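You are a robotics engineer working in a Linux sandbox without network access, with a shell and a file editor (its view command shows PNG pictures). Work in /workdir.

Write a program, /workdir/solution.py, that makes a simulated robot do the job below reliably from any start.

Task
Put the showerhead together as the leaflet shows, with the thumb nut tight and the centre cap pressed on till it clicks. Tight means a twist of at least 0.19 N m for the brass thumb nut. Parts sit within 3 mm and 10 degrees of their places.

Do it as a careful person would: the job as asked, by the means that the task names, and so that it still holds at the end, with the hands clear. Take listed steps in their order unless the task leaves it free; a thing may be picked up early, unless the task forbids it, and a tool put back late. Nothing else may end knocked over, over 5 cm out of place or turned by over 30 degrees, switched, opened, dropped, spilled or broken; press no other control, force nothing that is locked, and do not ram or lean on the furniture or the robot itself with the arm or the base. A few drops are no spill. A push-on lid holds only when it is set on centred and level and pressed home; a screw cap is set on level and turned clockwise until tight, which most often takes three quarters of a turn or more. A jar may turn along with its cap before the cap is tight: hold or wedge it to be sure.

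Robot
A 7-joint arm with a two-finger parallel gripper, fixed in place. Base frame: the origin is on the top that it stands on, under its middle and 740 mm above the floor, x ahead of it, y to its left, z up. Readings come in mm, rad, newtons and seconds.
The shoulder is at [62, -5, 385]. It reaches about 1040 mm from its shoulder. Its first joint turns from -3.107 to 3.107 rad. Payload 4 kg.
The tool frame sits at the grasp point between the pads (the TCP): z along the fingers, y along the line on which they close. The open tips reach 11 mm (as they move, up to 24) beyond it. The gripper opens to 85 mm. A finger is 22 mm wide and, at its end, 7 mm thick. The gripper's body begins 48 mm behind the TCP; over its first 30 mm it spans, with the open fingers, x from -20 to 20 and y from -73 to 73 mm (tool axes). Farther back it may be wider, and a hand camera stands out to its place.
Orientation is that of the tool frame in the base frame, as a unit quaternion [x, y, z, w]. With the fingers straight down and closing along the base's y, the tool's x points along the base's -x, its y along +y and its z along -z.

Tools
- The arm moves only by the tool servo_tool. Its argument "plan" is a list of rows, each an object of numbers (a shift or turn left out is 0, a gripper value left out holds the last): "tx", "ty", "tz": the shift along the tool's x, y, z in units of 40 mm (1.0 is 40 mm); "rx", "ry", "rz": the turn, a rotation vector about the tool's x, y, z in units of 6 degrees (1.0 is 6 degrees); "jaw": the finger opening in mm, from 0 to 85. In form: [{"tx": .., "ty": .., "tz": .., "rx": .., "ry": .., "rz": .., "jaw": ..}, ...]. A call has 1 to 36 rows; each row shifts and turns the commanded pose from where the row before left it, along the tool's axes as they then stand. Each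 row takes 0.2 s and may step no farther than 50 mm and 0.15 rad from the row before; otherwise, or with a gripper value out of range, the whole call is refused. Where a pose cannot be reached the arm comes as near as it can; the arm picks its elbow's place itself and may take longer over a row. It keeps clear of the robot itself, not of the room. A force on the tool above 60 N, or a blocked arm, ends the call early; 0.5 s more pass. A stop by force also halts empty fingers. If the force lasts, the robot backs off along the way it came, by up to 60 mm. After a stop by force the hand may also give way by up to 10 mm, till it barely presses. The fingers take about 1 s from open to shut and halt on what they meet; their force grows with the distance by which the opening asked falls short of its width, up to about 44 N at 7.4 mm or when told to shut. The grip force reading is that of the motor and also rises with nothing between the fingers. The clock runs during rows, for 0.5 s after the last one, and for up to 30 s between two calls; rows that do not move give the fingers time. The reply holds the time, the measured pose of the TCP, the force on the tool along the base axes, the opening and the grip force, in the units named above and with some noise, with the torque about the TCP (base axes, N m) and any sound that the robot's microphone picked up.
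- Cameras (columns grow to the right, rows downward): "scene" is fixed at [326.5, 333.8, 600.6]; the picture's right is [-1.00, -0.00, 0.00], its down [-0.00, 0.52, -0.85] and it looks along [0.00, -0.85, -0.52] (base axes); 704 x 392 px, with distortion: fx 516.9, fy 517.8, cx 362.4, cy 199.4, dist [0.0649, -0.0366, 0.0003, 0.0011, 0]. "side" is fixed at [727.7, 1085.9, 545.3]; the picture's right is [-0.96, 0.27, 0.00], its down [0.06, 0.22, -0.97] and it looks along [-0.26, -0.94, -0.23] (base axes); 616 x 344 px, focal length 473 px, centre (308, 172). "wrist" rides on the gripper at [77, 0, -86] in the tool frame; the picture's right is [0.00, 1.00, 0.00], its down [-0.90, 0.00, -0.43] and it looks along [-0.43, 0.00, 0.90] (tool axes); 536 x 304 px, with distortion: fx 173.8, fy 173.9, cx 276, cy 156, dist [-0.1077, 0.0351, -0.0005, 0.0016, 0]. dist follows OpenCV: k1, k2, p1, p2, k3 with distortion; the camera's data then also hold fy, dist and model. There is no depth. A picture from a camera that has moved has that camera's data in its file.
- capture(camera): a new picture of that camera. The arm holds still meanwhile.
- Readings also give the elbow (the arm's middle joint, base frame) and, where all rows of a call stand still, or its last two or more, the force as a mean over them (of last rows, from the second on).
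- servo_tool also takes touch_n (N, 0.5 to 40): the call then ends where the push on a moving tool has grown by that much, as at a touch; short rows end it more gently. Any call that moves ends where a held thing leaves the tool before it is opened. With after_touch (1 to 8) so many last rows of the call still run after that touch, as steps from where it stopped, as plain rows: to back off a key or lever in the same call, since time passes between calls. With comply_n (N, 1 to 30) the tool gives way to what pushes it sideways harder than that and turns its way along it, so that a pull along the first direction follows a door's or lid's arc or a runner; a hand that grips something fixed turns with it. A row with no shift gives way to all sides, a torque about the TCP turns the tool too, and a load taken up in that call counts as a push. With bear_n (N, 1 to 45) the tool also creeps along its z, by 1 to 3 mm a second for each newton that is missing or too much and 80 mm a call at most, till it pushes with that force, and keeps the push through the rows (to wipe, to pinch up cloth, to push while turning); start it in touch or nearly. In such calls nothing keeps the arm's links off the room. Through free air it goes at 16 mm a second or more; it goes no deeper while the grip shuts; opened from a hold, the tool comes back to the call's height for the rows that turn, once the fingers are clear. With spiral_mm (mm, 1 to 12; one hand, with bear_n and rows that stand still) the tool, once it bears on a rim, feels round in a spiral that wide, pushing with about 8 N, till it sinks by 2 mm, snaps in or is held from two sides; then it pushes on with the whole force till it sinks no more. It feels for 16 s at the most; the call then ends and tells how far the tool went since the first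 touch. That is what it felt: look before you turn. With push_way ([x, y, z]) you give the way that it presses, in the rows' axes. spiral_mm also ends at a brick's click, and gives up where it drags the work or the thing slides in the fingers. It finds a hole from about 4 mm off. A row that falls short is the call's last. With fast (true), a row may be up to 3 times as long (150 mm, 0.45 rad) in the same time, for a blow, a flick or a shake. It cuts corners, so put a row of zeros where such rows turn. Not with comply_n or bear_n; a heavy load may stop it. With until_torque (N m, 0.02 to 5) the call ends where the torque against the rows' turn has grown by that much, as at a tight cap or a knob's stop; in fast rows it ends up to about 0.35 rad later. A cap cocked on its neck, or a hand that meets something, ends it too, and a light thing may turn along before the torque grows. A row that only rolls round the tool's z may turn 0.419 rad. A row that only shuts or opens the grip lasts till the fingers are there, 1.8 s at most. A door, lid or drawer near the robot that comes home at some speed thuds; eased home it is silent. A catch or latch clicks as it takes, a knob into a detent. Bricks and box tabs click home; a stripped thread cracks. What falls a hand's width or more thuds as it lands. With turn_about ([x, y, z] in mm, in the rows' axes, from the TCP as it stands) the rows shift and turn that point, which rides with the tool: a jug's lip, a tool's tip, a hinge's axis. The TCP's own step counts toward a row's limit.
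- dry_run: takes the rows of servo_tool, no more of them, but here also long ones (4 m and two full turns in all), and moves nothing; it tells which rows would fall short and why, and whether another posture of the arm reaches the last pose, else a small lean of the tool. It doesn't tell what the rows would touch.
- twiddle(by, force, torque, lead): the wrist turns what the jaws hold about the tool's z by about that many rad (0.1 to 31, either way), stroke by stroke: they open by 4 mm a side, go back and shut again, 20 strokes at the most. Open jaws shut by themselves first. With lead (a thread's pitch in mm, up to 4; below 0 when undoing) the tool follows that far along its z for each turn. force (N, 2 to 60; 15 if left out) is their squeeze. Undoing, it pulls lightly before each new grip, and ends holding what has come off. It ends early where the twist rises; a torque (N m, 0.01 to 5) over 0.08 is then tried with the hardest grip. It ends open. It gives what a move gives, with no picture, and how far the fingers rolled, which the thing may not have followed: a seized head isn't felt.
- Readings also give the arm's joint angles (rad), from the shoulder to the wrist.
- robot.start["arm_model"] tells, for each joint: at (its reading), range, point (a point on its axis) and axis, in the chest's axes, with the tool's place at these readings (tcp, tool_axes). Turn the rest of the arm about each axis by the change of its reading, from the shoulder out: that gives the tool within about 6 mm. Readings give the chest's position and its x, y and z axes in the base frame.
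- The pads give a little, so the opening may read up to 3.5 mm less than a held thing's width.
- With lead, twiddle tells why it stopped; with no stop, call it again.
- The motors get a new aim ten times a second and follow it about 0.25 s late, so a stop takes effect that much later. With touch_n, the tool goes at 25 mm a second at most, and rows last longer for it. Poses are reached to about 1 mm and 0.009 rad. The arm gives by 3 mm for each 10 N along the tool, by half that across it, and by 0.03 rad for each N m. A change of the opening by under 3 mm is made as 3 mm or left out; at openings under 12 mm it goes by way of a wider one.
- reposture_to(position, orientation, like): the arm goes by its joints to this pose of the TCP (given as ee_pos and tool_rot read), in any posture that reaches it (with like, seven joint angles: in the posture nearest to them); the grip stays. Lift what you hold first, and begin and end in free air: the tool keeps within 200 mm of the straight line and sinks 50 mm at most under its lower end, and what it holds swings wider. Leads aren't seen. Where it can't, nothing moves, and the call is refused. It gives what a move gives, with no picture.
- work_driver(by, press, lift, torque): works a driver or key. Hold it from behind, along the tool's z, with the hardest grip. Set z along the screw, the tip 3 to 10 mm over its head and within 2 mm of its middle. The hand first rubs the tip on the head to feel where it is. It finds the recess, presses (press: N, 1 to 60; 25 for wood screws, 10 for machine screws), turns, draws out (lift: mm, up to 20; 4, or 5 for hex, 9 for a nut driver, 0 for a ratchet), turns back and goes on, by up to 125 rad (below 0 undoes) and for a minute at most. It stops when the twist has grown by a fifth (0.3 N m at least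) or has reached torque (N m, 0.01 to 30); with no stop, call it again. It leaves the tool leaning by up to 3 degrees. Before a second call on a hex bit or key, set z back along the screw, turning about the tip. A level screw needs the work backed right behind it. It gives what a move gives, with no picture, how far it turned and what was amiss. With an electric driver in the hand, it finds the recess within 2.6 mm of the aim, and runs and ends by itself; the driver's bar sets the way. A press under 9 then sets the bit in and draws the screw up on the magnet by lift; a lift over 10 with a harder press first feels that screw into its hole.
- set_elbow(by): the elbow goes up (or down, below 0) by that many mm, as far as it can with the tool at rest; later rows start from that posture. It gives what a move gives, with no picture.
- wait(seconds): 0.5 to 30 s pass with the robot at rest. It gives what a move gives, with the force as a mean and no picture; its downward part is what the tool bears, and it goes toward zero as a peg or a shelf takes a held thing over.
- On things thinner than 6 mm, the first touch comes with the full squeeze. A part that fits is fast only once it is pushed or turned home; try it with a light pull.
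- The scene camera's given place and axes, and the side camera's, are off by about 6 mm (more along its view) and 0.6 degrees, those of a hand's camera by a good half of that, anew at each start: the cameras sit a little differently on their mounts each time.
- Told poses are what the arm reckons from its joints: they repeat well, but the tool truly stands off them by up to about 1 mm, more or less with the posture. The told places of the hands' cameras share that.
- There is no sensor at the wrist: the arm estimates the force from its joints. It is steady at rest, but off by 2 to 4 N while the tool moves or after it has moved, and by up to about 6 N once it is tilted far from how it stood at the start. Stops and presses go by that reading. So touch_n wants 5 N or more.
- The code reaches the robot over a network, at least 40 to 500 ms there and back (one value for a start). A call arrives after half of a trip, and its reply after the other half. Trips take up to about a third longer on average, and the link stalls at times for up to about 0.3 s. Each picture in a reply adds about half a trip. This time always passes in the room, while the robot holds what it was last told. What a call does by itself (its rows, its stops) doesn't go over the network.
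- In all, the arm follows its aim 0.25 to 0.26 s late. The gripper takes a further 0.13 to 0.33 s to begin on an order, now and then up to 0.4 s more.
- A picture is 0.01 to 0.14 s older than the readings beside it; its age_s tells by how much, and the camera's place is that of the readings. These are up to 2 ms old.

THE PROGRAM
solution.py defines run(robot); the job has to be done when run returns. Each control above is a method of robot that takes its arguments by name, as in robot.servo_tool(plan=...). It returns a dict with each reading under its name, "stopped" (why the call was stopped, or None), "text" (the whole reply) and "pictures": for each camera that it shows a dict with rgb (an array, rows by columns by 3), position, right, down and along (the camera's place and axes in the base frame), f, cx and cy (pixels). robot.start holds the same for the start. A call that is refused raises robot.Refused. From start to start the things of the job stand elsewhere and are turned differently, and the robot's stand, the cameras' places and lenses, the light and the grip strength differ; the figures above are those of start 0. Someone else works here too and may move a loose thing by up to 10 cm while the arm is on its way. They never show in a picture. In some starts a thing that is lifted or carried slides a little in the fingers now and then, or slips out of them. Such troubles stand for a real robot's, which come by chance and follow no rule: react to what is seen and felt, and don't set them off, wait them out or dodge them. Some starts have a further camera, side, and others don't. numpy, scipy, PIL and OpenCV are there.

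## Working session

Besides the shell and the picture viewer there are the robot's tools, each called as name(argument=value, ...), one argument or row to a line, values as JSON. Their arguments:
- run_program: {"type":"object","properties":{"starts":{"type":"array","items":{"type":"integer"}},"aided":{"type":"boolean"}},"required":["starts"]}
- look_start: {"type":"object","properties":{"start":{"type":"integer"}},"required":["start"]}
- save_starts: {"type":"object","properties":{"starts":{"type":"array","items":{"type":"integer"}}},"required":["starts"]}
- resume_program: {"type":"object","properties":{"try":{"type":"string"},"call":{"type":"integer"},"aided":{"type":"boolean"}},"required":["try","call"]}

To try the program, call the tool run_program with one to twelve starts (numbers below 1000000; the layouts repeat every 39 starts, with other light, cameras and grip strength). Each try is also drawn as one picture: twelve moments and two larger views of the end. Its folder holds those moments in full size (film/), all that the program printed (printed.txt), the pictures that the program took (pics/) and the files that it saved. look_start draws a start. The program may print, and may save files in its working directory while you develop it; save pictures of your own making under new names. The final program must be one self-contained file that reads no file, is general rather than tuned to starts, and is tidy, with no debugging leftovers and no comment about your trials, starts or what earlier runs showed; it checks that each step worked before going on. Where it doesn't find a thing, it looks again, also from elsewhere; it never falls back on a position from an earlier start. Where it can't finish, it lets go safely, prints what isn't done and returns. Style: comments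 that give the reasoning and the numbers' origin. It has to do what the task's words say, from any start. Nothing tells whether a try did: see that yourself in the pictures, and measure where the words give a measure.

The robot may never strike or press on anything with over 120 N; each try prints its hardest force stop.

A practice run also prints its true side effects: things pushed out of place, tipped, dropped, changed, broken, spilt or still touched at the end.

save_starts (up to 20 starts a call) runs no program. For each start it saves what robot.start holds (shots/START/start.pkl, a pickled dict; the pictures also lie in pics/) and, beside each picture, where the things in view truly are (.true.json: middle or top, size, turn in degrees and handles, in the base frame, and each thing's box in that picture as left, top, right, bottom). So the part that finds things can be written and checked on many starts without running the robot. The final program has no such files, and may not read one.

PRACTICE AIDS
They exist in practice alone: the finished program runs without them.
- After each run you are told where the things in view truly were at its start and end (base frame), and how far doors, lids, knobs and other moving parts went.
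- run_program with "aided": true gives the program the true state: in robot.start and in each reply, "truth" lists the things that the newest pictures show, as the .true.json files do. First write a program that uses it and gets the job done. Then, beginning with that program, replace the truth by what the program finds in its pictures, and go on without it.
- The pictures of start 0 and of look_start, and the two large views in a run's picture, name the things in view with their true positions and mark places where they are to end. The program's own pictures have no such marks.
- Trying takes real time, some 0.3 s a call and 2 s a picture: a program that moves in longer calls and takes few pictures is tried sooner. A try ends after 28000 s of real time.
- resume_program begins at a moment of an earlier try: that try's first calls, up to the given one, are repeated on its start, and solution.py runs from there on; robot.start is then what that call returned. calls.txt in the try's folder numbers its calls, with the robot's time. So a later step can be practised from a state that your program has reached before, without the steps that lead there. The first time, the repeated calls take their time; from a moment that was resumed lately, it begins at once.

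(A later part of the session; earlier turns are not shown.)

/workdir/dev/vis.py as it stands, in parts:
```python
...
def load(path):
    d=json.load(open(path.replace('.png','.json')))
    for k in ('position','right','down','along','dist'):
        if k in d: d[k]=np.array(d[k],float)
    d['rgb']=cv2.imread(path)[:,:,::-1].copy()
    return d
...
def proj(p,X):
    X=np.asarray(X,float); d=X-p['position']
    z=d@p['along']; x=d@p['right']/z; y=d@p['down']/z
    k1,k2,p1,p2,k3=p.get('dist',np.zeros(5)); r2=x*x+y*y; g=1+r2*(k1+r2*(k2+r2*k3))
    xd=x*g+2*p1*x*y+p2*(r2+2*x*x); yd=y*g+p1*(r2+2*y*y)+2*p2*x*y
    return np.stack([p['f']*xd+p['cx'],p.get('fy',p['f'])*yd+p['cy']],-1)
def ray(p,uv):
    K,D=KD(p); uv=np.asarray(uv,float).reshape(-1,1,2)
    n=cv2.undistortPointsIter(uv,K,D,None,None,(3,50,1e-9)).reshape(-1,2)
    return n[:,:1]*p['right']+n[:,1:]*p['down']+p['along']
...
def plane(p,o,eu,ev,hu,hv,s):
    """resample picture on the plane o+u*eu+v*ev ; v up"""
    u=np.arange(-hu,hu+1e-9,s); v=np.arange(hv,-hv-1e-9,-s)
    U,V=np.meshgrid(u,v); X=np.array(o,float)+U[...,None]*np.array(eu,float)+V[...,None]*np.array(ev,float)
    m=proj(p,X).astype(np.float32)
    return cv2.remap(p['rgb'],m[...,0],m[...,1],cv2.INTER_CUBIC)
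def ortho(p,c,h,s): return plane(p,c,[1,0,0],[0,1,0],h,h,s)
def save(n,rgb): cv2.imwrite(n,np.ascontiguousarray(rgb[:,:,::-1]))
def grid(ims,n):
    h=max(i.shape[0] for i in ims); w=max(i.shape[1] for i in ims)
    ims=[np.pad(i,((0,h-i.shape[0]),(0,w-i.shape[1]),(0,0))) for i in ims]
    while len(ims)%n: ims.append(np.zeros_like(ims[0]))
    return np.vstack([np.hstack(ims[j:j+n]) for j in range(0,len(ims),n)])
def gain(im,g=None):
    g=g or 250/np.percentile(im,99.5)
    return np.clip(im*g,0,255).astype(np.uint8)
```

View /workdir/dev/a.png

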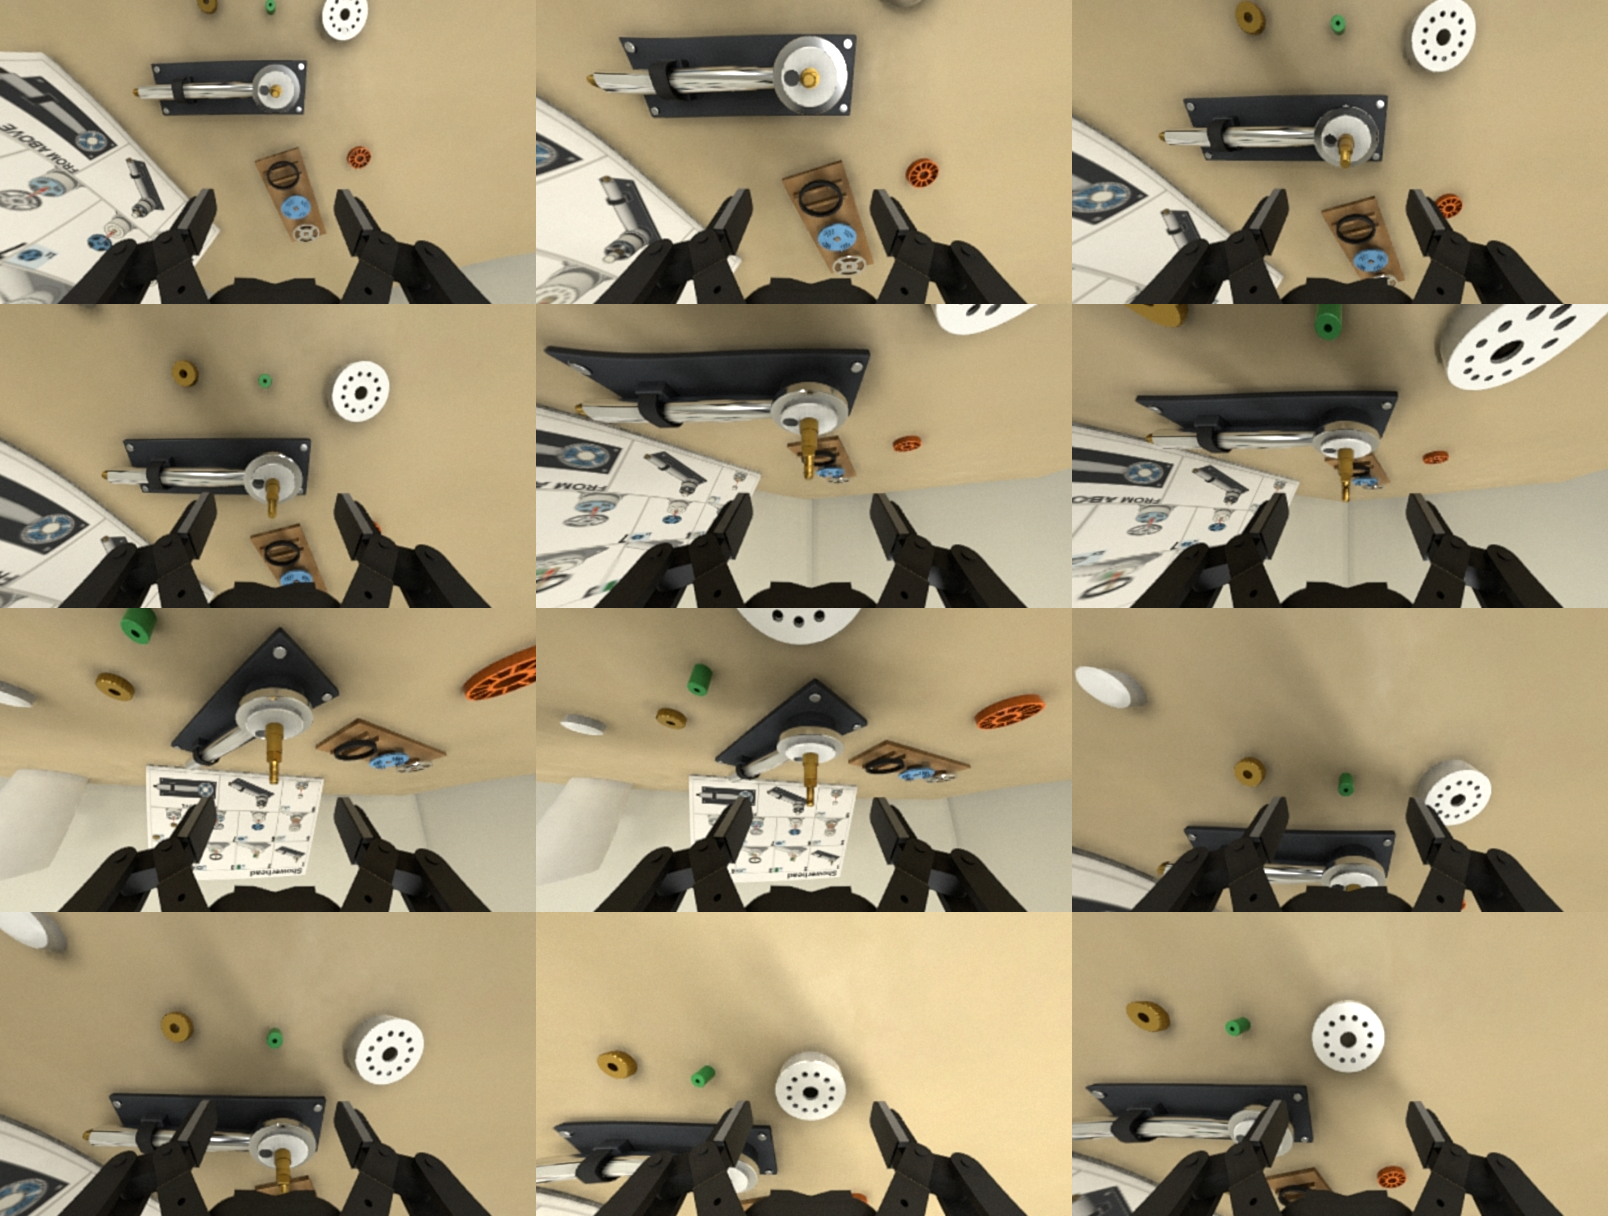

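```bash
cd /workdir; python3 -c "
import sys; sys.path.insert(0,'dev')
from vis import *
P={n:load(f'runs/004_start4/pics/{n}_wrist.png') for n in ['006','008','010','015','018','023','025']}
tips={'006':(273.5,78),'008':(273,163),'010':(272.5,213),'015':(273,172),'018':(273.5,194),'023':(274,172),'025':(274,195)}
A=np.zeros((3,3));b=np.zeros(3)
for n,uv in tips.items():
    r=ray(P[n],[uv])[0]; r/=np.linalg.norm(r); M=np.eye(3)-np.outer(r,r); A+=M; b+=M@P[n]['position']
X=np.linalg.solve(A,b); print(X)
for n in tips: print(n,proj(P[n],X),tips[n])
ims=[]
for n in ['015','018','023','025']:
    d=P[n]['position']-X; d[2]=0; d/=np.linalg.norm(d); eu=np.array([-d[1],d[0],0])
    im=gain(plane(P[n],[X[0],X[1],55],eu,[0,0,1],40,55,0.125))
    for z in range(0,111,10):
        y=int((110-z)*8); cv2.line(im,(0,y),(25,y),(255,0,0),1); cv2.putText(im,str(z),(27,y+4),0,0.45,(255,0,0),1)
    ims.append(im)
save('dev/a.png',grid(ims[:3],3))
ims=[gain(ortho(P['006'],[X[0],X[1],z],45,0.15)) for z in (40,70)]
save('dev/b.png',grid(ims,2))
"
```

```text
[ 318.09431165 -460.37555404   88.34086745]
006 [272.13411831  77.34672051] (273.5, 78)
008 [272.56011559 163.15476822] (273, 163)
010 [272.06801692 210.01423024] (272.5, 213)
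015 [272.48843583 171.65563049] (273, 172)
018 [273.73103671 195.04810423] (273.5, 194)
023 [275.57677666 172.63275628] (274, 172)
025 [275.61259219 195.56261896] (274, 195)
```

View /workdir/dev/a.png

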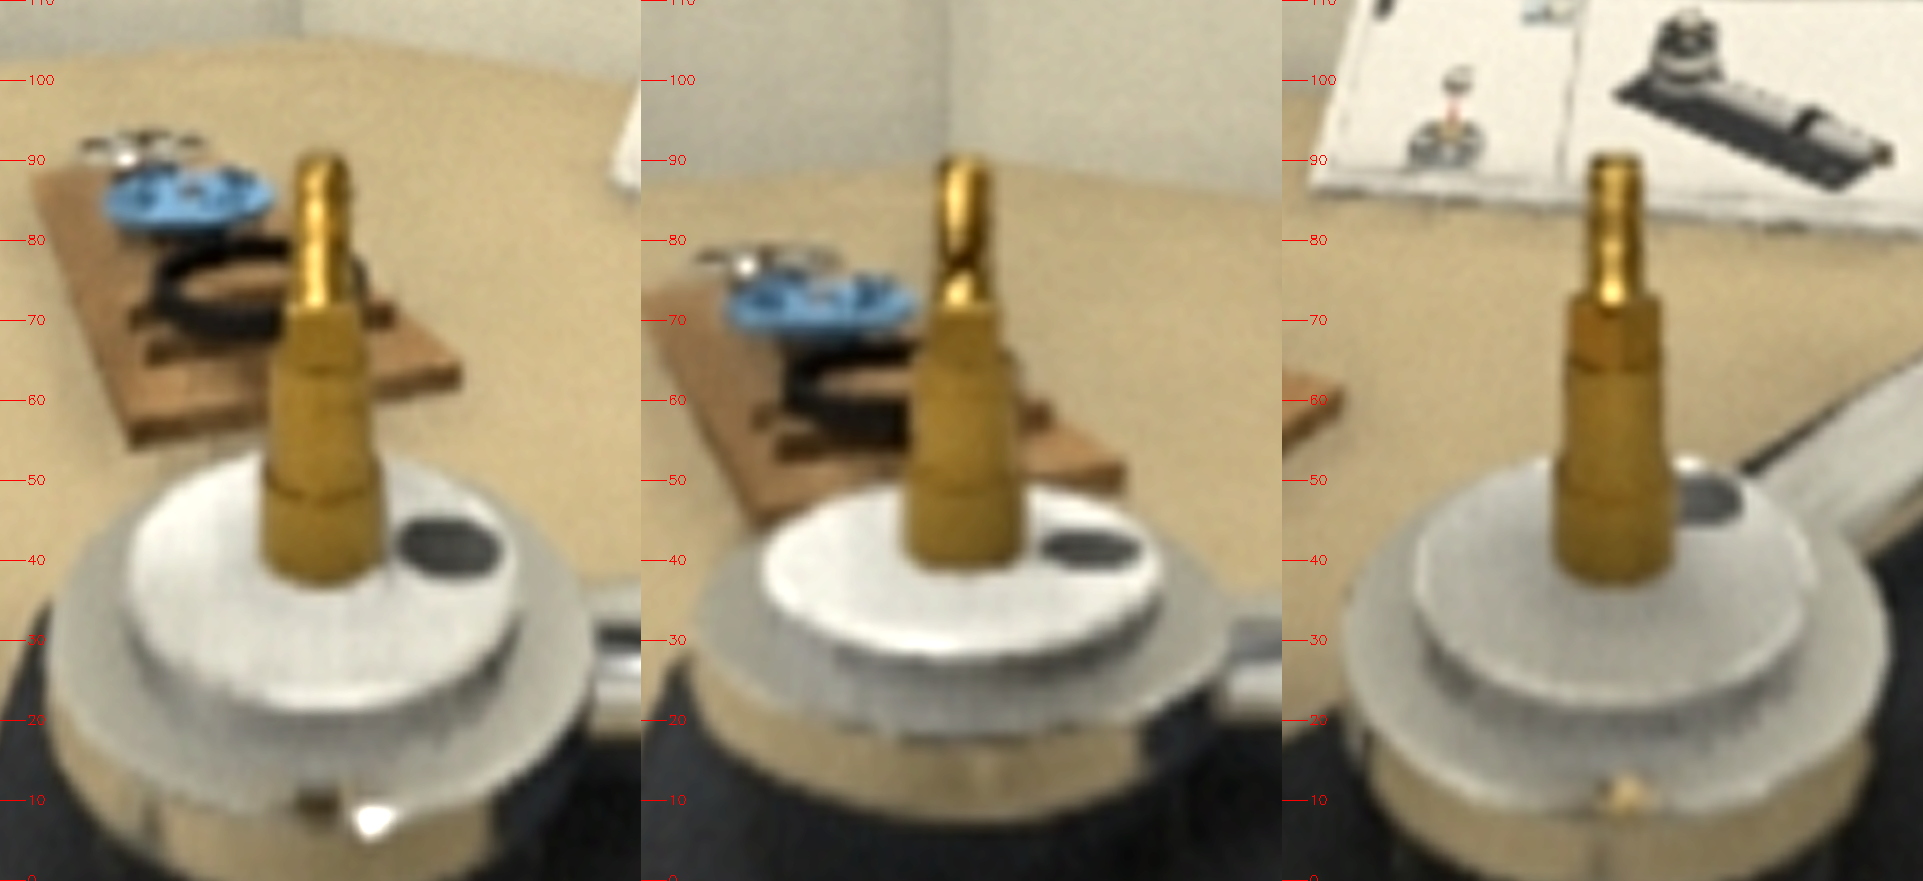

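View /workdir/dev/b.png

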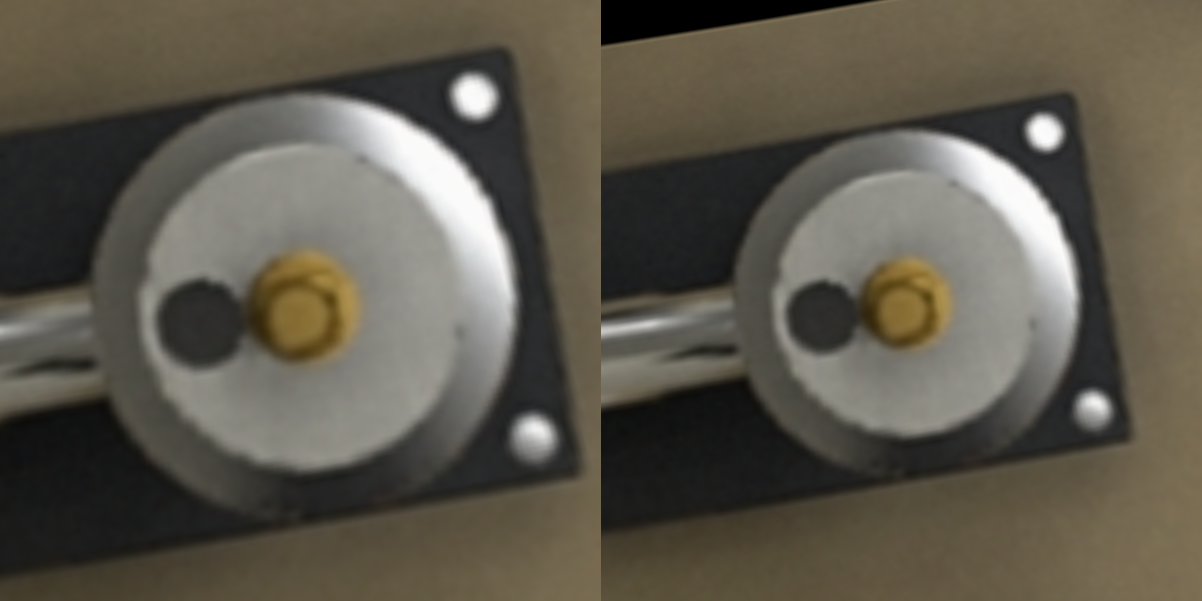

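```bash
cd /workdir; python3 -c "
import sys; sys.path.insert(0,'dev')
from vis import *
L=lambda n:load(f'runs/004_start4/pics/{n}_wrist.png')
S=[('032',293,-359,19,20),('047',388,-352,21,36),('056',208,-365,10,20),('066',114,-313,13,20),('071',489,-548,10,30),('086',358,-602,24,45),('081',358,-602,24,45),('091',397,-669,25,36),('104',436,-737,24,36)]
ims=[gain(ortho(L(n),[x-1,y,z],h,h/200)) for n,x,y,z,h in S]
save('dev/a.png',grid(ims,5))
"
```

```text
(no output)
```

View /workdir/dev/a.png

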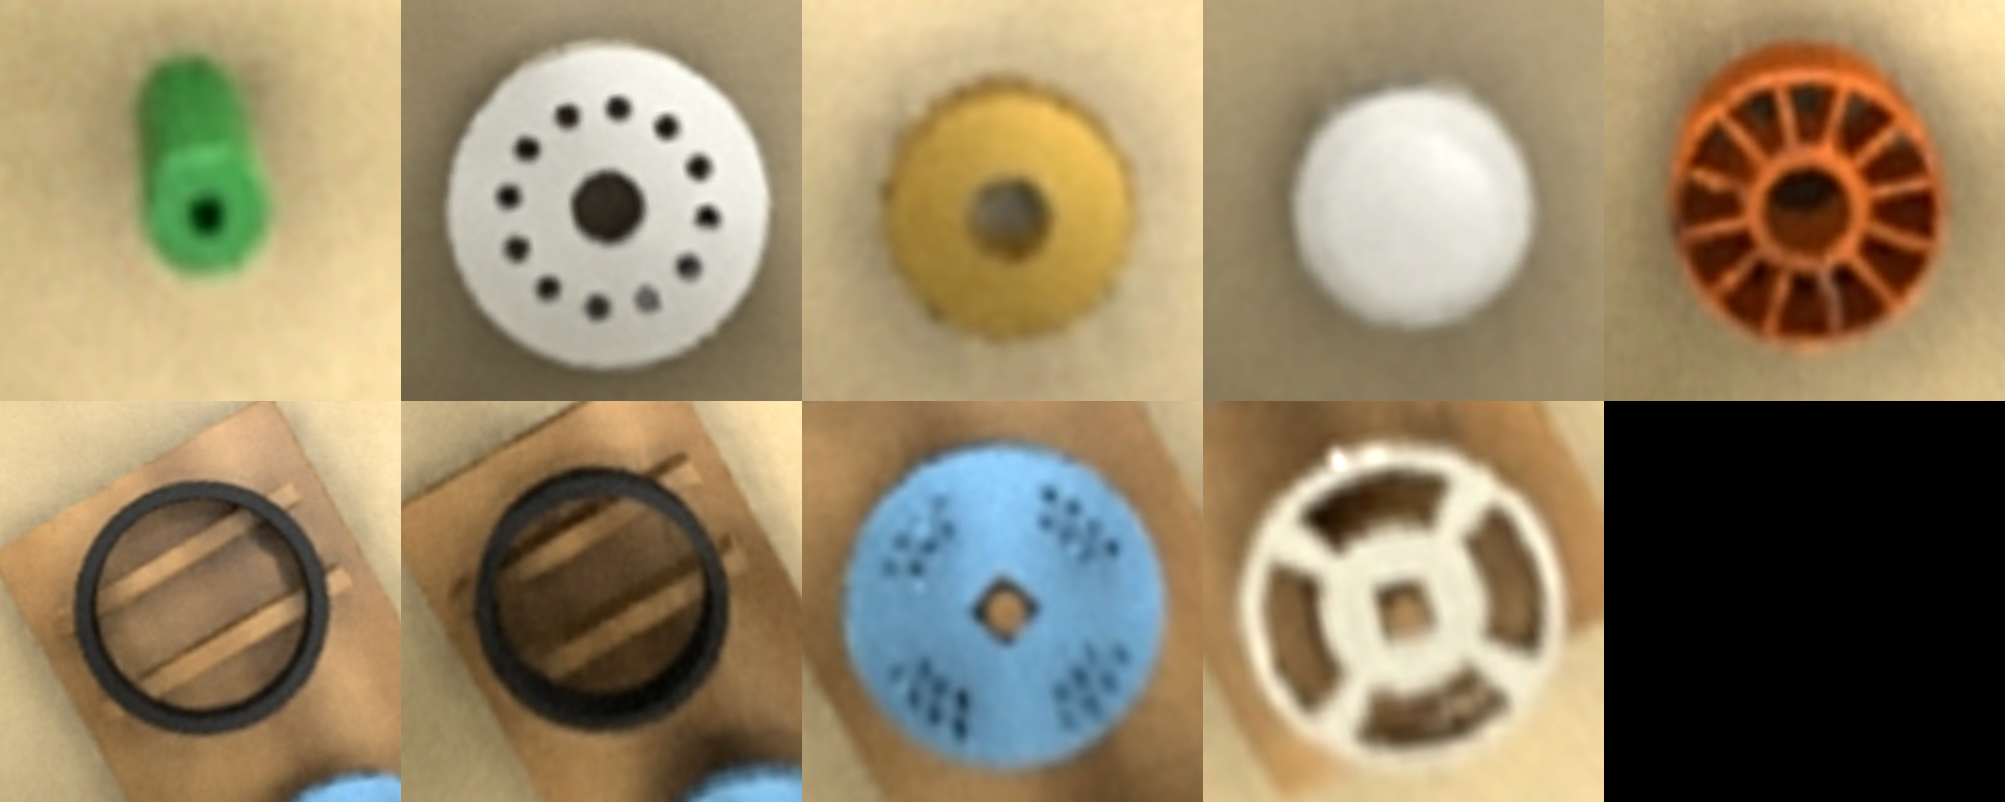

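```bash
cd /workdir; cat > dev/base.py <<'EOF'
import numpy as np, cv2, json, pickle, math
from scipy.spatial.transform import Rotation as Rot
np.set_printoptions(precision=2,suppress=True,linewidth=200)
rad=math.radians
def down(yaw,t=0):
    """tool z down, tool x along heading yaw; t>0 lowers the camera"""
    c,s=math.cos(yaw),math.sin(yaw)
    return np.array([[c,s,0],[s,-c,0],[0,0,-1.]])@Rot.from_rotvec([0,-t,0]).as_matrix()
def hd(y): return np.array([math.cos(y),math.sin(y),0])
class Arm:
    def __init__(s,robot):
        s.r=robot; s.last=robot.start; s.sync()
    def sync(s): s.cp=s.pos; s.cR=s.R
    @property
    def pos(s): return np.array(s.last['ee_pos'],float)
    @property
    def R(s): return Rot.from_quat(s.last['tool_rot']).as_matrix()
    def rows(s,p,R,step=40,ang=0.13):
        p0=s.cp; R0=s.cR
        rv=Rot.from_matrix(R0.T@R).as_rotvec()
        n=max(1,int(math.ceil(max(np.linalg.norm(p-p0)/step,np.linalg.norm(rv)/ang))))
        out=[]
        for i in range(n):
            Ri=R0@Rot.from_rotvec(rv*i/n).as_matrix()
            d=Ri.T@((p-p0)/n)/40; w=rv/n/math.radians(6)
            out.append(dict(tx=float(d[0]),ty=float(d[1]),tz=float(d[2]),rx=float(w[0]),ry=float(w[1]),rz=float(w[2])))
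        return out
    def servo(s,rows,**k):
        s.last=s.r.servo_tool(plan=rows,**k)
        return s.last
    def move(s,p,R=None,jaw=None,step=40,hold=0,**k):
        p=np.array(p,float); R=s.cR if R is None else R
        rows=s.rows(p,R,step)+[dict(tx=0.) for _ in range(hold)]
        if jaw is not None:
            for r in rows: r['jaw']=jaw
        s.cp,s.cR=p,R
        while rows:
            s.servo(rows[:36],**k); rows=rows[36:]
            if s.last['stopped']: print('STOP',s.last['stopped']); s.sync(); break
        return s.last
    def jaw(s,w,n=2):
        s.servo([dict(jaw=w)]+[dict(tx=0.)]*n)
    def shot(s,cam='wrist'):
        r=s.r.capture(camera=cam)
        return r['pictures'][cam]
    def say(s,tag=''):
        l=s.last
        extra=[x for x in l['text'].split('\n') if x.split(':')[0] not in ('time','ee_pos','tool_rot','wrist_force','wrist_torque','gripper_width','gripper_force','joint angles','elbow',"joints allow a turn about the tool's z of",'chest position','chest axes')]
        print(tag,'t',l['time'],'pos',l['ee_pos'],'err',s.pos-s.cp,np.degrees(Rot.from_matrix(s.R@s.cR.T).as_rotvec()),'F',l['wrist_force'],'Tz',l['wrist_torque'][2],'w',l['gripper_width'],'g',l['gripper_force'],extra or '')
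CAM=np.array([77.,0,-86])
EOF
cat > dev/e3.py <<'EOF'
def run(robot):
    a=Arm(robot)
    B=np.array([319,-460.,0]); y0=rad(100)
    def cam(c,yaw,t):
        R=down(yaw,rad(t)); p=np.array(c,float)-R@CAM
        a.move([p[0],p[1],160],R); a.move(p,R); a.say('cam'); a.shot(); a.move([p[0],p[1],160],R)
    cam(B+hd(rad(190))*20+hd(y0)*15+[0,0,118],y0,20)
    cam(np.array([293,-359,75])+hd(rad(190))*15,rad(190),20)
    cam(np.array([293,-359,75])+hd(rad(260))*15,rad(260),20)
    cam(np.array([208,-365,70])+hd(rad(260))*15,rad(260),20)
    cam(np.array([114,-313,60])+hd(rad(260))*55,rad(260),35)
    p=np.array([319,-460,150.]); a.move(p,down(y0)); a.say('fine')
    for i in range(2): a.servo([dict(tx=0)]*3); a.say('rest')
    for d in [(.3,0,0)]*4+[(-.3,0,0)]*4+[(0,.3,0)]*4+[(0,-.3,0)]*4+[(0,0,-1)]*3:
        p=p+d; a.move(p); a.say(str(d))
    for i in range(5):
        a.move(a.cp+p-a.pos); print(a.pos-p); 
    for w in (85,60,40,26,13,0):
        a.jaw(w); a.say('jaw'); a.shot()
    print(robot.dry_run(plan=a.rows(np.array([436,-737,30.]),down(y0),step=1000))['text'])
    print(robot.dry_run(plan=a.rows(np.array([436,-737,30.]),down(y0),step=1000)).keys())
EOF
cat dev/base.py dev/e3.py > solution.py
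```

```text
(no output)
```

run_program(
  starts=[4],
)

```text
start 4: the program ran to its end; ended at 75 s after 61 calls; force stops 0; side effects: none; picture: runs/005_start4/film.png
truly, at the start (base frame, mm): green flow limiter middle [293.0, -359.0, 10.0], turned -73.0 degrees; black seal middle [358.0, -602.0, 20.0], turned 120.0 degrees; orange rotor middle [489.0, -548.0, 5.0], turned 133.0 degrees; white spray chamber middle [388.0, -352.0, 11.0], turned 114.0 degrees; blue nozzle mat middle [397.0, -669.0, 25.0], turned 140.0 degrees; chrome face plate middle [436.0, -737.0, 22.0], turned 105.0 degrees; brass thumb nut middle [208.0, -365.0, 5.0], turned 54.0 degrees; white centre cap middle [114.0, -313.0, 7.0], turned 27.0 degrees; leaflet middle [35.0, -691.0, 133.0], turned 131.0 degrees
truly, at the end (base frame, mm): green flow limiter middle [293.0, -359.0, 10.0], turned -73.0 degrees; black seal middle [358.0, -602.0, 20.0], turned 120.0 degrees; orange rotor middle [489.0, -548.0, 5.0], turned 133.0 degrees; white spray chamber middle [388.0, -352.0, 11.0], turned 114.0 degrees; blue nozzle mat middle [397.0, -669.0, 25.0], turned 140.0 degrees; chrome face plate middle [436.0, -737.0, 22.0], turned 105.0 degrees; brass thumb nut middle [208.0, -365.0, 5.0], turned 54.0 degrees; white centre cap middle [114.0, -313.0, 7.0], turned 27.0 degrees; oak peg board middle [397.0, -669.0, 13.0], turned 120.0 degrees; leaflet middle [35.0, -691.0, 133.0], turned 131.0 degrees
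-0.4] Tz -0.16 w 85.3 g 0.1 
(0, 0.3, 0) t 48.5 pos [318.3, -458.9, 150.7] err [-0.7  0.2  0.7] [-0.09  0.07  0.14] F [1.6, -1.2, -0.4] Tz -0.14 w 85.3 g 0.1 
(0, 0.3, 0) t 49.5 pos [318.3, -458.9, 150.7] err [-0.7 -0.1  0.7] [-0.09  0.07  0.14] F [1.6, -1.2, -0.4] Tz -0.14 w 85.3 g 0.0 
(0, -0.3, 0) t 50.4 pos [318.3, -458.9, 150.7] err [-0.7  0.2  0.7] [-0.09  0.07  0.14] F [1.6, -1.2, -0.4] Tz -0.15 w 85.3 g 0.1 
(0, -0.3, 0) t 51.4 pos [318.3, -458.9, 150.7] err [-0.7  0.5  0.7] [-0.09  0.07  0.14] F [1.6, -1.2, -0.4] Tz -0.15 w 85.3 g 0.0 
(0, -0.3, 0) t 52.4 pos [318.3, -458.9, 150.7] err [-0.7  0.8  0.7] [-0.09  0.07  0.14] F [1.6, -1.1, -0.5] Tz -0.13 w 85.3 g 0.0 
(0, -0.3, 0) t 53.4 pos [318.6, -459.7, 150.4] err [-0.4  0.3  0.4] [-0.09  0.07  0.14] F [1.9, -0.3, -0.2] Tz -0.07 w 85.3 g 0.1 
(0, 0, -1) t 54.3 pos [318.4, -459.9, 149.2] err [-0.6  0.1  0.2] [-0.09  0.07  0.14] F [1.4, -0.3, -0.3] Tz -0.04 w 85.3 g 0.0 
(0, 0, -1) t 55.3 pos [318.3, -459.6, 148.4] err [-0.7  0.4  0.4] [-0.09  0.07  0.14] F [1.2, -0.5, -0.2] Tz 0.07 w 85.3 g 0.0 
(0, 0, -1) t 56.2 pos [318.4, -459.9, 147.2] err [-0.6  0.1  0.2] [-0.09  0.07  0.14] F [1.2, -0.4, -0.5] Tz 0.06 w 85.3 g 0.0 
[0.3 0.2 0.2]
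[0.2 0.2 0.1]
[-0.8  0.4  0.1]
[ 0.3 -0.8  0.2]
[0.2 0.4 0. ]
jaw t 62.3 pos [319.0, -459.6, 146.8] err [-0.6  0.5  0.6] [-0.09  0.07  0.14] F [2.0, -0.2, 0.9] Tz 0.24 w 85.3 g 0.1 ['mean force: [2.04, -0.15, 0.86]']
jaw t 64.6 pos [319.0, -459.6, 146.9] err [-0.6  0.5  0.7] [-0.09  0.07  0.14] F [2.1, -0.2, 0.8] Tz 0.23 w 60.3 g 0.0 ['mean force: [2.05, -0.15, 0.81]']
jaw t 67.0 pos [319.0, -459.6, 146.9] err [-0.6  0.5  0.7] [-0.09  0.07  0.14] F [2.1, -0.2, 0.8] Tz 0.25 w 40.5 g 0.0 ['mean force: [2.06, -0.18, 0.79]']
jaw t 69.1 pos [319.0, -459.6, 146.9] err [-0.6  0.5  0.7] [-0.09  0.07  0.14] F [2.0, -0.1, 0.8] Tz 0.24 w 26.5 g 0.1 ['mean force: [2.05, -0.16, 0.78]']
jaw t 71.7 pos [319.0, -459.6, 146.9] err [-0.6  0.5  0.7] [-0.09  0.07  0.14] F [2.1, -0.1, 0.8] Tz 0.23 w 13.2 g 0.0 ['mean force: [2.06, -0.16, 0.8]']
jaw t 74.0 pos [319.0, -459.6, 146.8] err [-0.6  0.5  0.6] [-0.09  0.07  0.14] F [2.1, -0.2, 0.8] Tz 0.22 w 0.0 g 26.5 ['mean force: [2.08, -0.14, 0.8]']
would fall short: row 1 (row 1: joint 7 at its end (1 is at the shoulder); short by 142.0 mm and 0.0 rad; no clear posture reaches the last pose from here; it does with the tool turned by [-0.524, -0.087, 0.0] rad about the base axes)
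dict_keys(['stopped', 'text', 'would fall short', 'pictures'])
```

```bash
cd /workdir; head -22 runs/005_start4/printed.txt | cut -c1-130; python3 -c "
import sys; sys.path.insert(0,'dev')
from vis import *
f=sorted(glob.glob('runs/005_start4/pics/*wrist.png'))[1:]
P=[load(x) for x in f]
ims=[gain(ortho(P[0],[303,-463,41],20,0.1)),gain(ortho(P[1],[293,-359,19],16,0.08)),gain(ortho(P[2],[293,-359,19],16,0.08)),gain(ortho(P[3],[208,-365,10],20,0.1))]
top=grid(ims,4)
bot=grid([gain(P[i]['rgb']) for i in (4,9,10)],3)
save('dev/a.png',grid([top,bot],1)[:705])
"
```

```text
cam t 4.4 pos [315.1, -548.6, 63.2] err [ 0.73  0.32 -0.32] [-0.04  0.05  0.13] F [0.5, 0.0, 0.3] Tz 0.05 w 85.3 g 0.0 
cam t 11.3 pos [378.5, -343.1, 20.5] err [ 0.05  0.83 -0.02] [ 0.18 -0.1   0.28] F [0.7, 0.0, 0.7] Tz 0.15 w 85.3 g 0.0 
cam t 17.9 pos [307.5, -272.9, 20.0] err [-0.57  0.65 -0.52] [ 0.03 -0.    0.19] F [4.1, -1.3, -0.7] Tz 0.45 w 85.3 g 0.0 
cam t 22.8 pos [222.2, -280.0, 15.3] err [-0.87 -0.45 -0.22] [ 0.19 -0.02  0.2 ] F [1.8, -0.5, -1.0] Tz 0.29 w 85.3 g 0.0 
cam t 27.9 pos [123.1, -256.9, 32.9] err [-0.87 -0.43 -0.82] [ 0.1  -0.22  0.15] F [0.8, -1.1, -0.9] Tz 0.21 w 85.3 g 0.0 
fine t 35.2 pos [319.1, -459.2, 150.6] err [0.1 0.8 0.6] [-0.09  0.07 -0.02] F [2.2, -0.6, 0.3] Tz 0.04 w 85.3 g 0.0 
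rest t 36.6 pos [318.8, -459.3, 150.5] err [-0.2  0.7  0.5] [-0.09  0.07  0.14] F [2.1, -0.7, 0.1] Tz 0.07 w 85.3 g 0.2 ['mean for
rest t 38.0 pos [318.7, -459.2, 150.4] err [-0.3  0.8  0.4] [-0.09  0.07  0.14] F [2.1, -0.7, 0.1] Tz 0.06 w 85.3 g 0.1 ['mean for
(0.3, 0, 0) t 38.9 pos [318.6, -459.3, 150.3] err [-0.7  0.7  0.3] [-0.09  0.07  0.14] F [1.6, -0.8, 0.4] Tz 0.03 w 85.3 g 0.1 
(0.3, 0, 0) t 39.9 pos [318.5, -459.5, 150.5] err [-1.1  0.5  0.5] [-0.09  0.07  0.14] F [2.1, -1.2, -0.3] Tz 0.03 w 85.3 g 0.0 
(0.3, 0, 0) t 40.8 pos [319.9, -459.7, 150.8] err [-0.   0.3  0.8] [0.   0.   0.14] F [1.3, -0.8, 0.0] Tz 0.07 w 85.3 g 0.0 
(0.3, 0, 0) t 41.8 pos [319.6, -459.7, 150.5] err [-0.6  0.3  0.5] [-0.09  0.07  0.14] F [1.4, -0.9, -0.1] Tz 0.09 w 85.3 g 0.1 
(-0.3, 0, 0) t 42.7 pos [319.6, -459.7, 150.5] err [-0.3  0.3  0.5] [-0.09  0.07  0.14] F [1.4, -0.9, -0.1] Tz 0.1 w 85.3 g 0.0 
(-0.3, 0, 0) t 43.7 pos [319.6, -459.7, 150.5] err [0.  0.3 0.5] [-0.09  0.07  0.14] F [1.4, -0.9, -0.1] Tz 0.08 w 85.3 g 0.1 
(-0.3, 0, 0) t 44.6 pos [318.4, -459.7, 150.8] err [-0.9  0.3  0.8] [0.   0.   0.14] F [1.3, -1.1, -0.3] Tz 0.07 w 85.3 g 0.1 
(-0.3, 0, 0) t 45.6 pos [318.5, -459.7, 150.8] err [-0.5  0.3  0.8] [-0.09  0.07  0.14] F [1.3, -1.1, -0.2] Tz 0.07 w 85.3 g 0.1 
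(0, 0.3, 0) t 46.6 pos [318.5, -459.7, 150.8] err [-0.5  0.   0.8] [-0.09  0.07  0.14] F [1.3, -1.2, -0.2] Tz 0.06 w 85.3 g 0.1 
(0, 0.3, 0) t 47.5 pos [318.4, -458.8, 150.7] err [-0.6  0.6  0.7] [-0.09  0.07  0.14] F [1.6, -1.2, -0.4] Tz -0.16 w 85.3 g 0.1 
(0, 0.3, 0) t 48.5 pos [318.3, -458.9, 150.7] err [-0.7  0.2  0.7] [-0.09  0.07  0.14] F [1.6, -1.2, -0.4] Tz -0.14 w 85.3 g 0.1 
(0, 0.3, 0) t 49.5 pos [318.3, -458.9, 150.7] err [-0.7 -0.1  0.7] [-0.09  0.07  0.14] F [1.6, -1.2, -0.4] Tz -0.14 w 85.3 g 0.0 
(0, -0.3, 0) t 50.4 pos [318.3, -458.9, 150.7] err [-0.7  0.2  0.7] [-0.09  0.07  0.14] F [1.6, -1.2, -0.4] Tz -0.15 w 85.3 g 0.1 
(0, -0.3, 0) t 51.4 pos [318.3, -458.9, 150.7] err [-0.7  0.5  0.7] [-0.09  0.07  0.14] F [1.6, -1.2, -0.4] Tz -0.15 w 85.3 g 0.0 
```

View /workdir/dev/a.png

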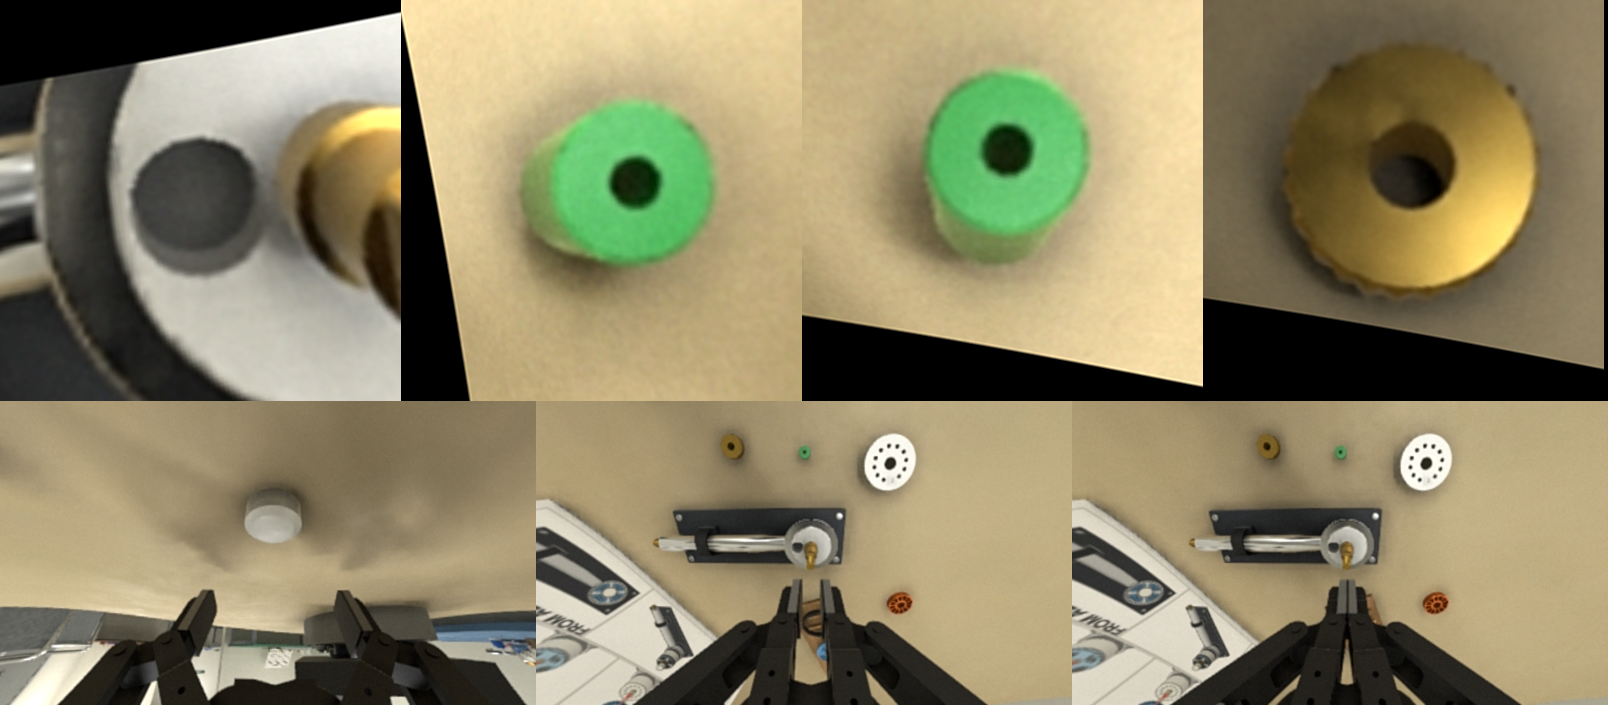

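```bash
cd /workdir; cat > dev/col.py <<'EOF'
import sys; sys.path.insert(0,'dev')
from vis import *
np.set_printoptions(precision=2,suppress=True,linewidth=200)
out={}; T=[]; tiles=[]
for i in range(39):
    p=load(f'shots/{i}/pics/000_scene.png'); tr=json.load(open(f'shots/{i}/pics/000_scene.true.json'))['things']
    row=[]
    for t in tr[:8]:
        n=t['name'].split()[-1]; c=np.array(t['centre'])
        im=ortho(p,c,60,1.0).astype(float)
        row.append(ortho(p,c,45,1.0))
        if n in('limiter','rotor','nut','cap','chamber'):
            tab=np.median(im.reshape(-1,3),0)
            if n=='rotor': T.append(tab)
    tiles.append(np.vstack(row))
T=np.array(T); print(np.c_[T,np.log(T[:,0]/T[:,1]),np.log(T[:,2]/T[:,1])][::3])
save('dev/a.png',np.hstack(tiles[::2]))
EOF
python3 dev/col.py
```

```text
[[124.   109.    82.     0.13  -0.28]
 [121.   102.    69.     0.17  -0.39]
 [168.   152.   118.     0.1   -0.25]
 [124.   119.    96.     0.04  -0.21]
 [137.   117.    83.     0.16  -0.34]
 [147.   130.    96.     0.12  -0.3 ]
 [127.   113.    81.     0.12  -0.33]
 [152.   126.    88.     0.19  -0.36]
 [141.   122.    85.     0.14  -0.36]
 [126.   108.    77.     0.15  -0.34]
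 [123.   105.    77.     0.16  -0.31]
 [126.   111.    77.     0.13  -0.37]
 [149.   132.   101.     0.12  -0.27]]
```

View /workdir/dev/a.png

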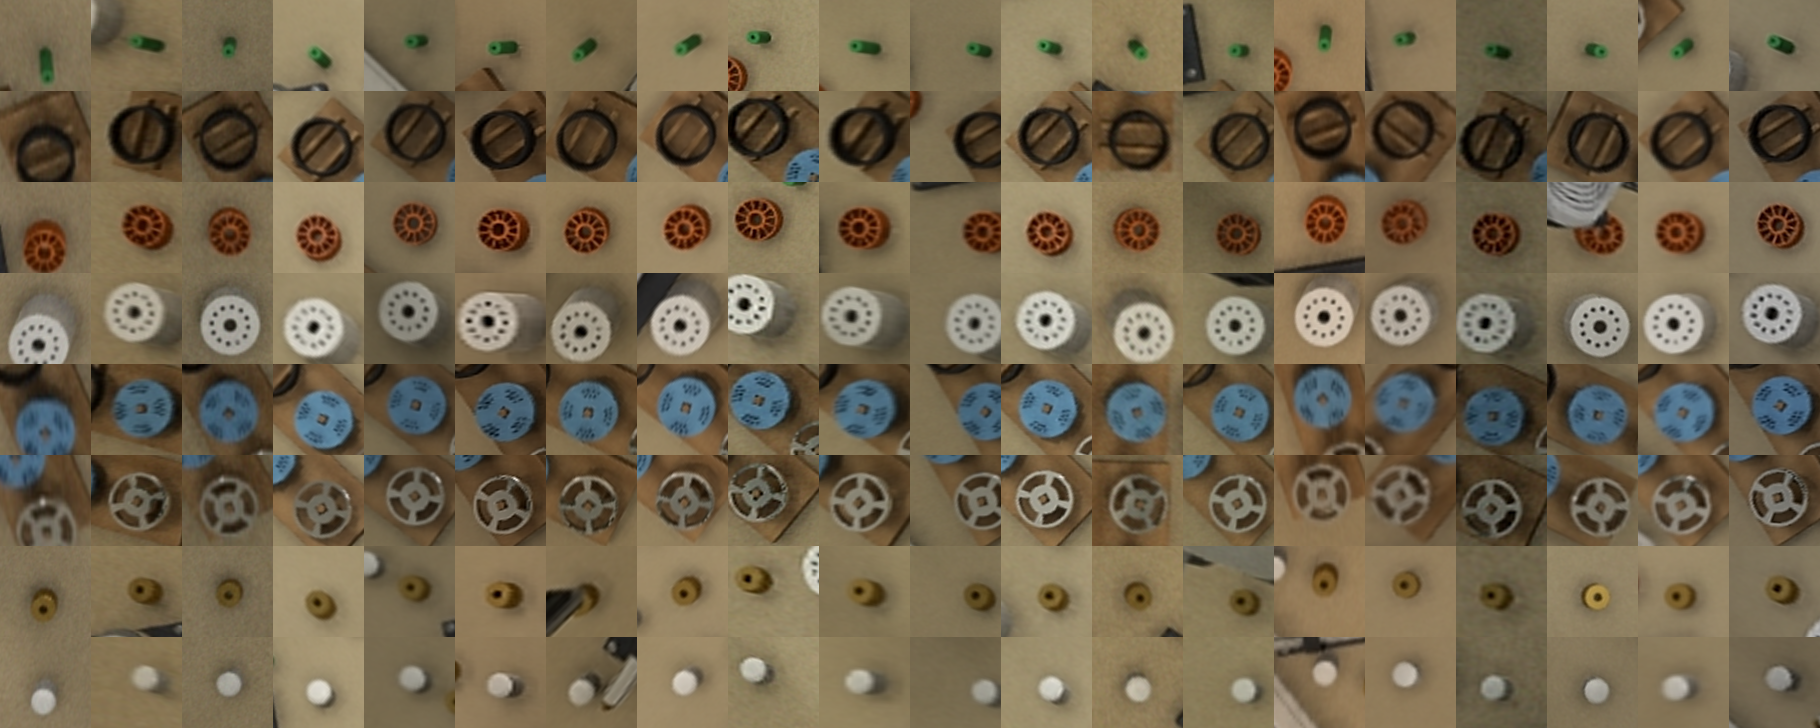

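```bash
cd /workdir; cat > dev/col.py <<'EOF'
import sys; sys.path.insert(0,'dev')
from vis import *
np.set_printoptions(precision=2,suppress=True,linewidth=200)
def feat(im):
    L=np.log(im.astype(np.float32)+4)
    return np.stack([L[...,0]-L[...,1],L[...,2]-L[...,1],np.log(im.mean(-1)+4)],-1)
S={}
for i in range(39):
    p=load(f'shots/{i}/pics/000_scene.png'); tr=json.load(open(f'shots/{i}/pics/000_scene.true.json'))['things']
    for t in tr[:8]:
        n=t['name'].split()[-1]; c=np.array(t['centre']); c[2]=t['foot_top_z'][1]
        F=feat(ortho(p,c,70,1.0)); tab=np.median(F.reshape(-1,3),0)
        if n=='limiter': tab0=tab; S.setdefault('table',[]).append(tab)
        if n in('mat','seal','plate'): tab=tab0
        D=F-tab; r=int(t['size'][0]*0.35); k=cv2.getStructuringElement(2,(2*r+1,2*r+1)).astype(np.float32); k/=k.sum()
        M=cv2.filter2D(D,-1,k)[45:96,45:96].reshape(-1,3)
        w={'limiter':(-1,0,0),'rotor':(1,0,0),'nut':(0,-1,0),'mat':(-1,1,0),'cap':(0,1,1),'chamber':(0,1,1),'plate':(0,1,0),'seal':(1,-1,0)}[n]
        S.setdefault(n,[]).append(M[np.argmax(M@np.array(w))])
for n,v in S.items(): print(n,*np.percentile(v,[0,10,50,90,100],axis=0))
p=load('runs/004_start4/pics/003_wrist.png'); F=feat(p['rgb']); tab=np.median(F[100:140,330:400].reshape(-1,3),0); print('wrist table',tab)
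for n,(u,v) in dict(fix=(220,72),fix2=(230,107),board=(280,158),leaf=(60,200),ring=(269,172),boss=(285,84),finger=(130,270)).items(): print(n,F[v-1:v+2,u-1:u+2].reshape(-1,3).mean(0)-tab)
ims=[]
for i in (0,2,13,30):
    p=load(f'shots/{i}/pics/000_scene.png'); F=feat(p['rgb'])
    ims.append(np.clip((F[...,0]-F[...,1])[...,None].repeat(3,-1)*300+50,0,255).astype(np.uint8))
save('dev/a.png',grid(ims,2))
p=load('runs/004_start4/pics/003_wrist.png'); y=math.radians(190.5)
im=plane(p,[319+80*math.cos(y),-460+80*math.sin(y),6],[math.cos(y),math.sin(y),0],[-math.sin(y),math.cos(y),0],150,60,0.25)
save('dev/b.png',gain(im))
EOF
python3 dev/col.py
```

```text
table [ 0.01 -0.36  4.44] [ 0.09 -0.34  4.64] [ 0.12 -0.3   4.8 ] [ 0.17 -0.26  4.93] [ 0.19 -0.19  5.03]
limiter [-0.99 -0.7  -1.23] [-0.9  -0.53 -0.99] [-0.84 -0.41 -0.6 ] [-0.74 -0.37 -0.53] [-0.7  -0.36 -0.44]
seal [ 0.14 -0.3  -1.23] [ 0.15 -0.25 -1.2 ] [ 0.17 -0.21 -0.94] [ 0.19 -0.16 -0.78] [ 0.22 -0.14 -0.54]
rotor [ 0.44 -0.91 -0.95] [ 0.52 -0.79 -0.9 ] [ 0.64 -0.64 -0.78] [ 0.77 -0.39 -0.68] [ 0.88 -0.33 -0.59]
chamber [-0.1   0.04  0.13] [-0.09  0.18  0.2 ] [-0.09  0.2   0.23] [-0.07  0.21  0.28] [-0.04  0.22  0.98]
mat [-0.46  0.42 -0.31] [-0.45  0.44 -0.25] [-0.44  0.45 -0.18] [-0.43  0.46 -0.1 ] [-0.43  0.47 -0.  ]
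plate [-0.26  0.03 -0.58] [-0.03  0.04 -0.45] [-0.01  0.07 -0.29] [ 0.01  0.1  -0.16] [ 0.02  0.33 -0.07]
nut [ 0.11 -0.86 -0.77] [ 0.14 -0.79 -0.74] [ 0.15 -0.68 -0.64] [ 0.18 -0.61 -0.54] [ 0.18 -0.56 -0.3 ]
cap [-0.1   0.12  0.2 ] [-0.1   0.2   0.38] [-0.1   0.22  0.42] [-0.08  0.23  0.45] [-0.05  0.23  0.49]
wrist table [ 0.11 -0.26  4.84]
fix [-0.12  0.27 -1.13]
fix2 [-0.12  0.26 -1.36]
board [ 0.15 -0.17 -0.71]
leaf [-0.08  0.18  0.26]
ring [ 0.09 -0.09 -1.31]
boss [-0.1   0.22  0.17]
finger [-0.12  0.12 -2.29]
```

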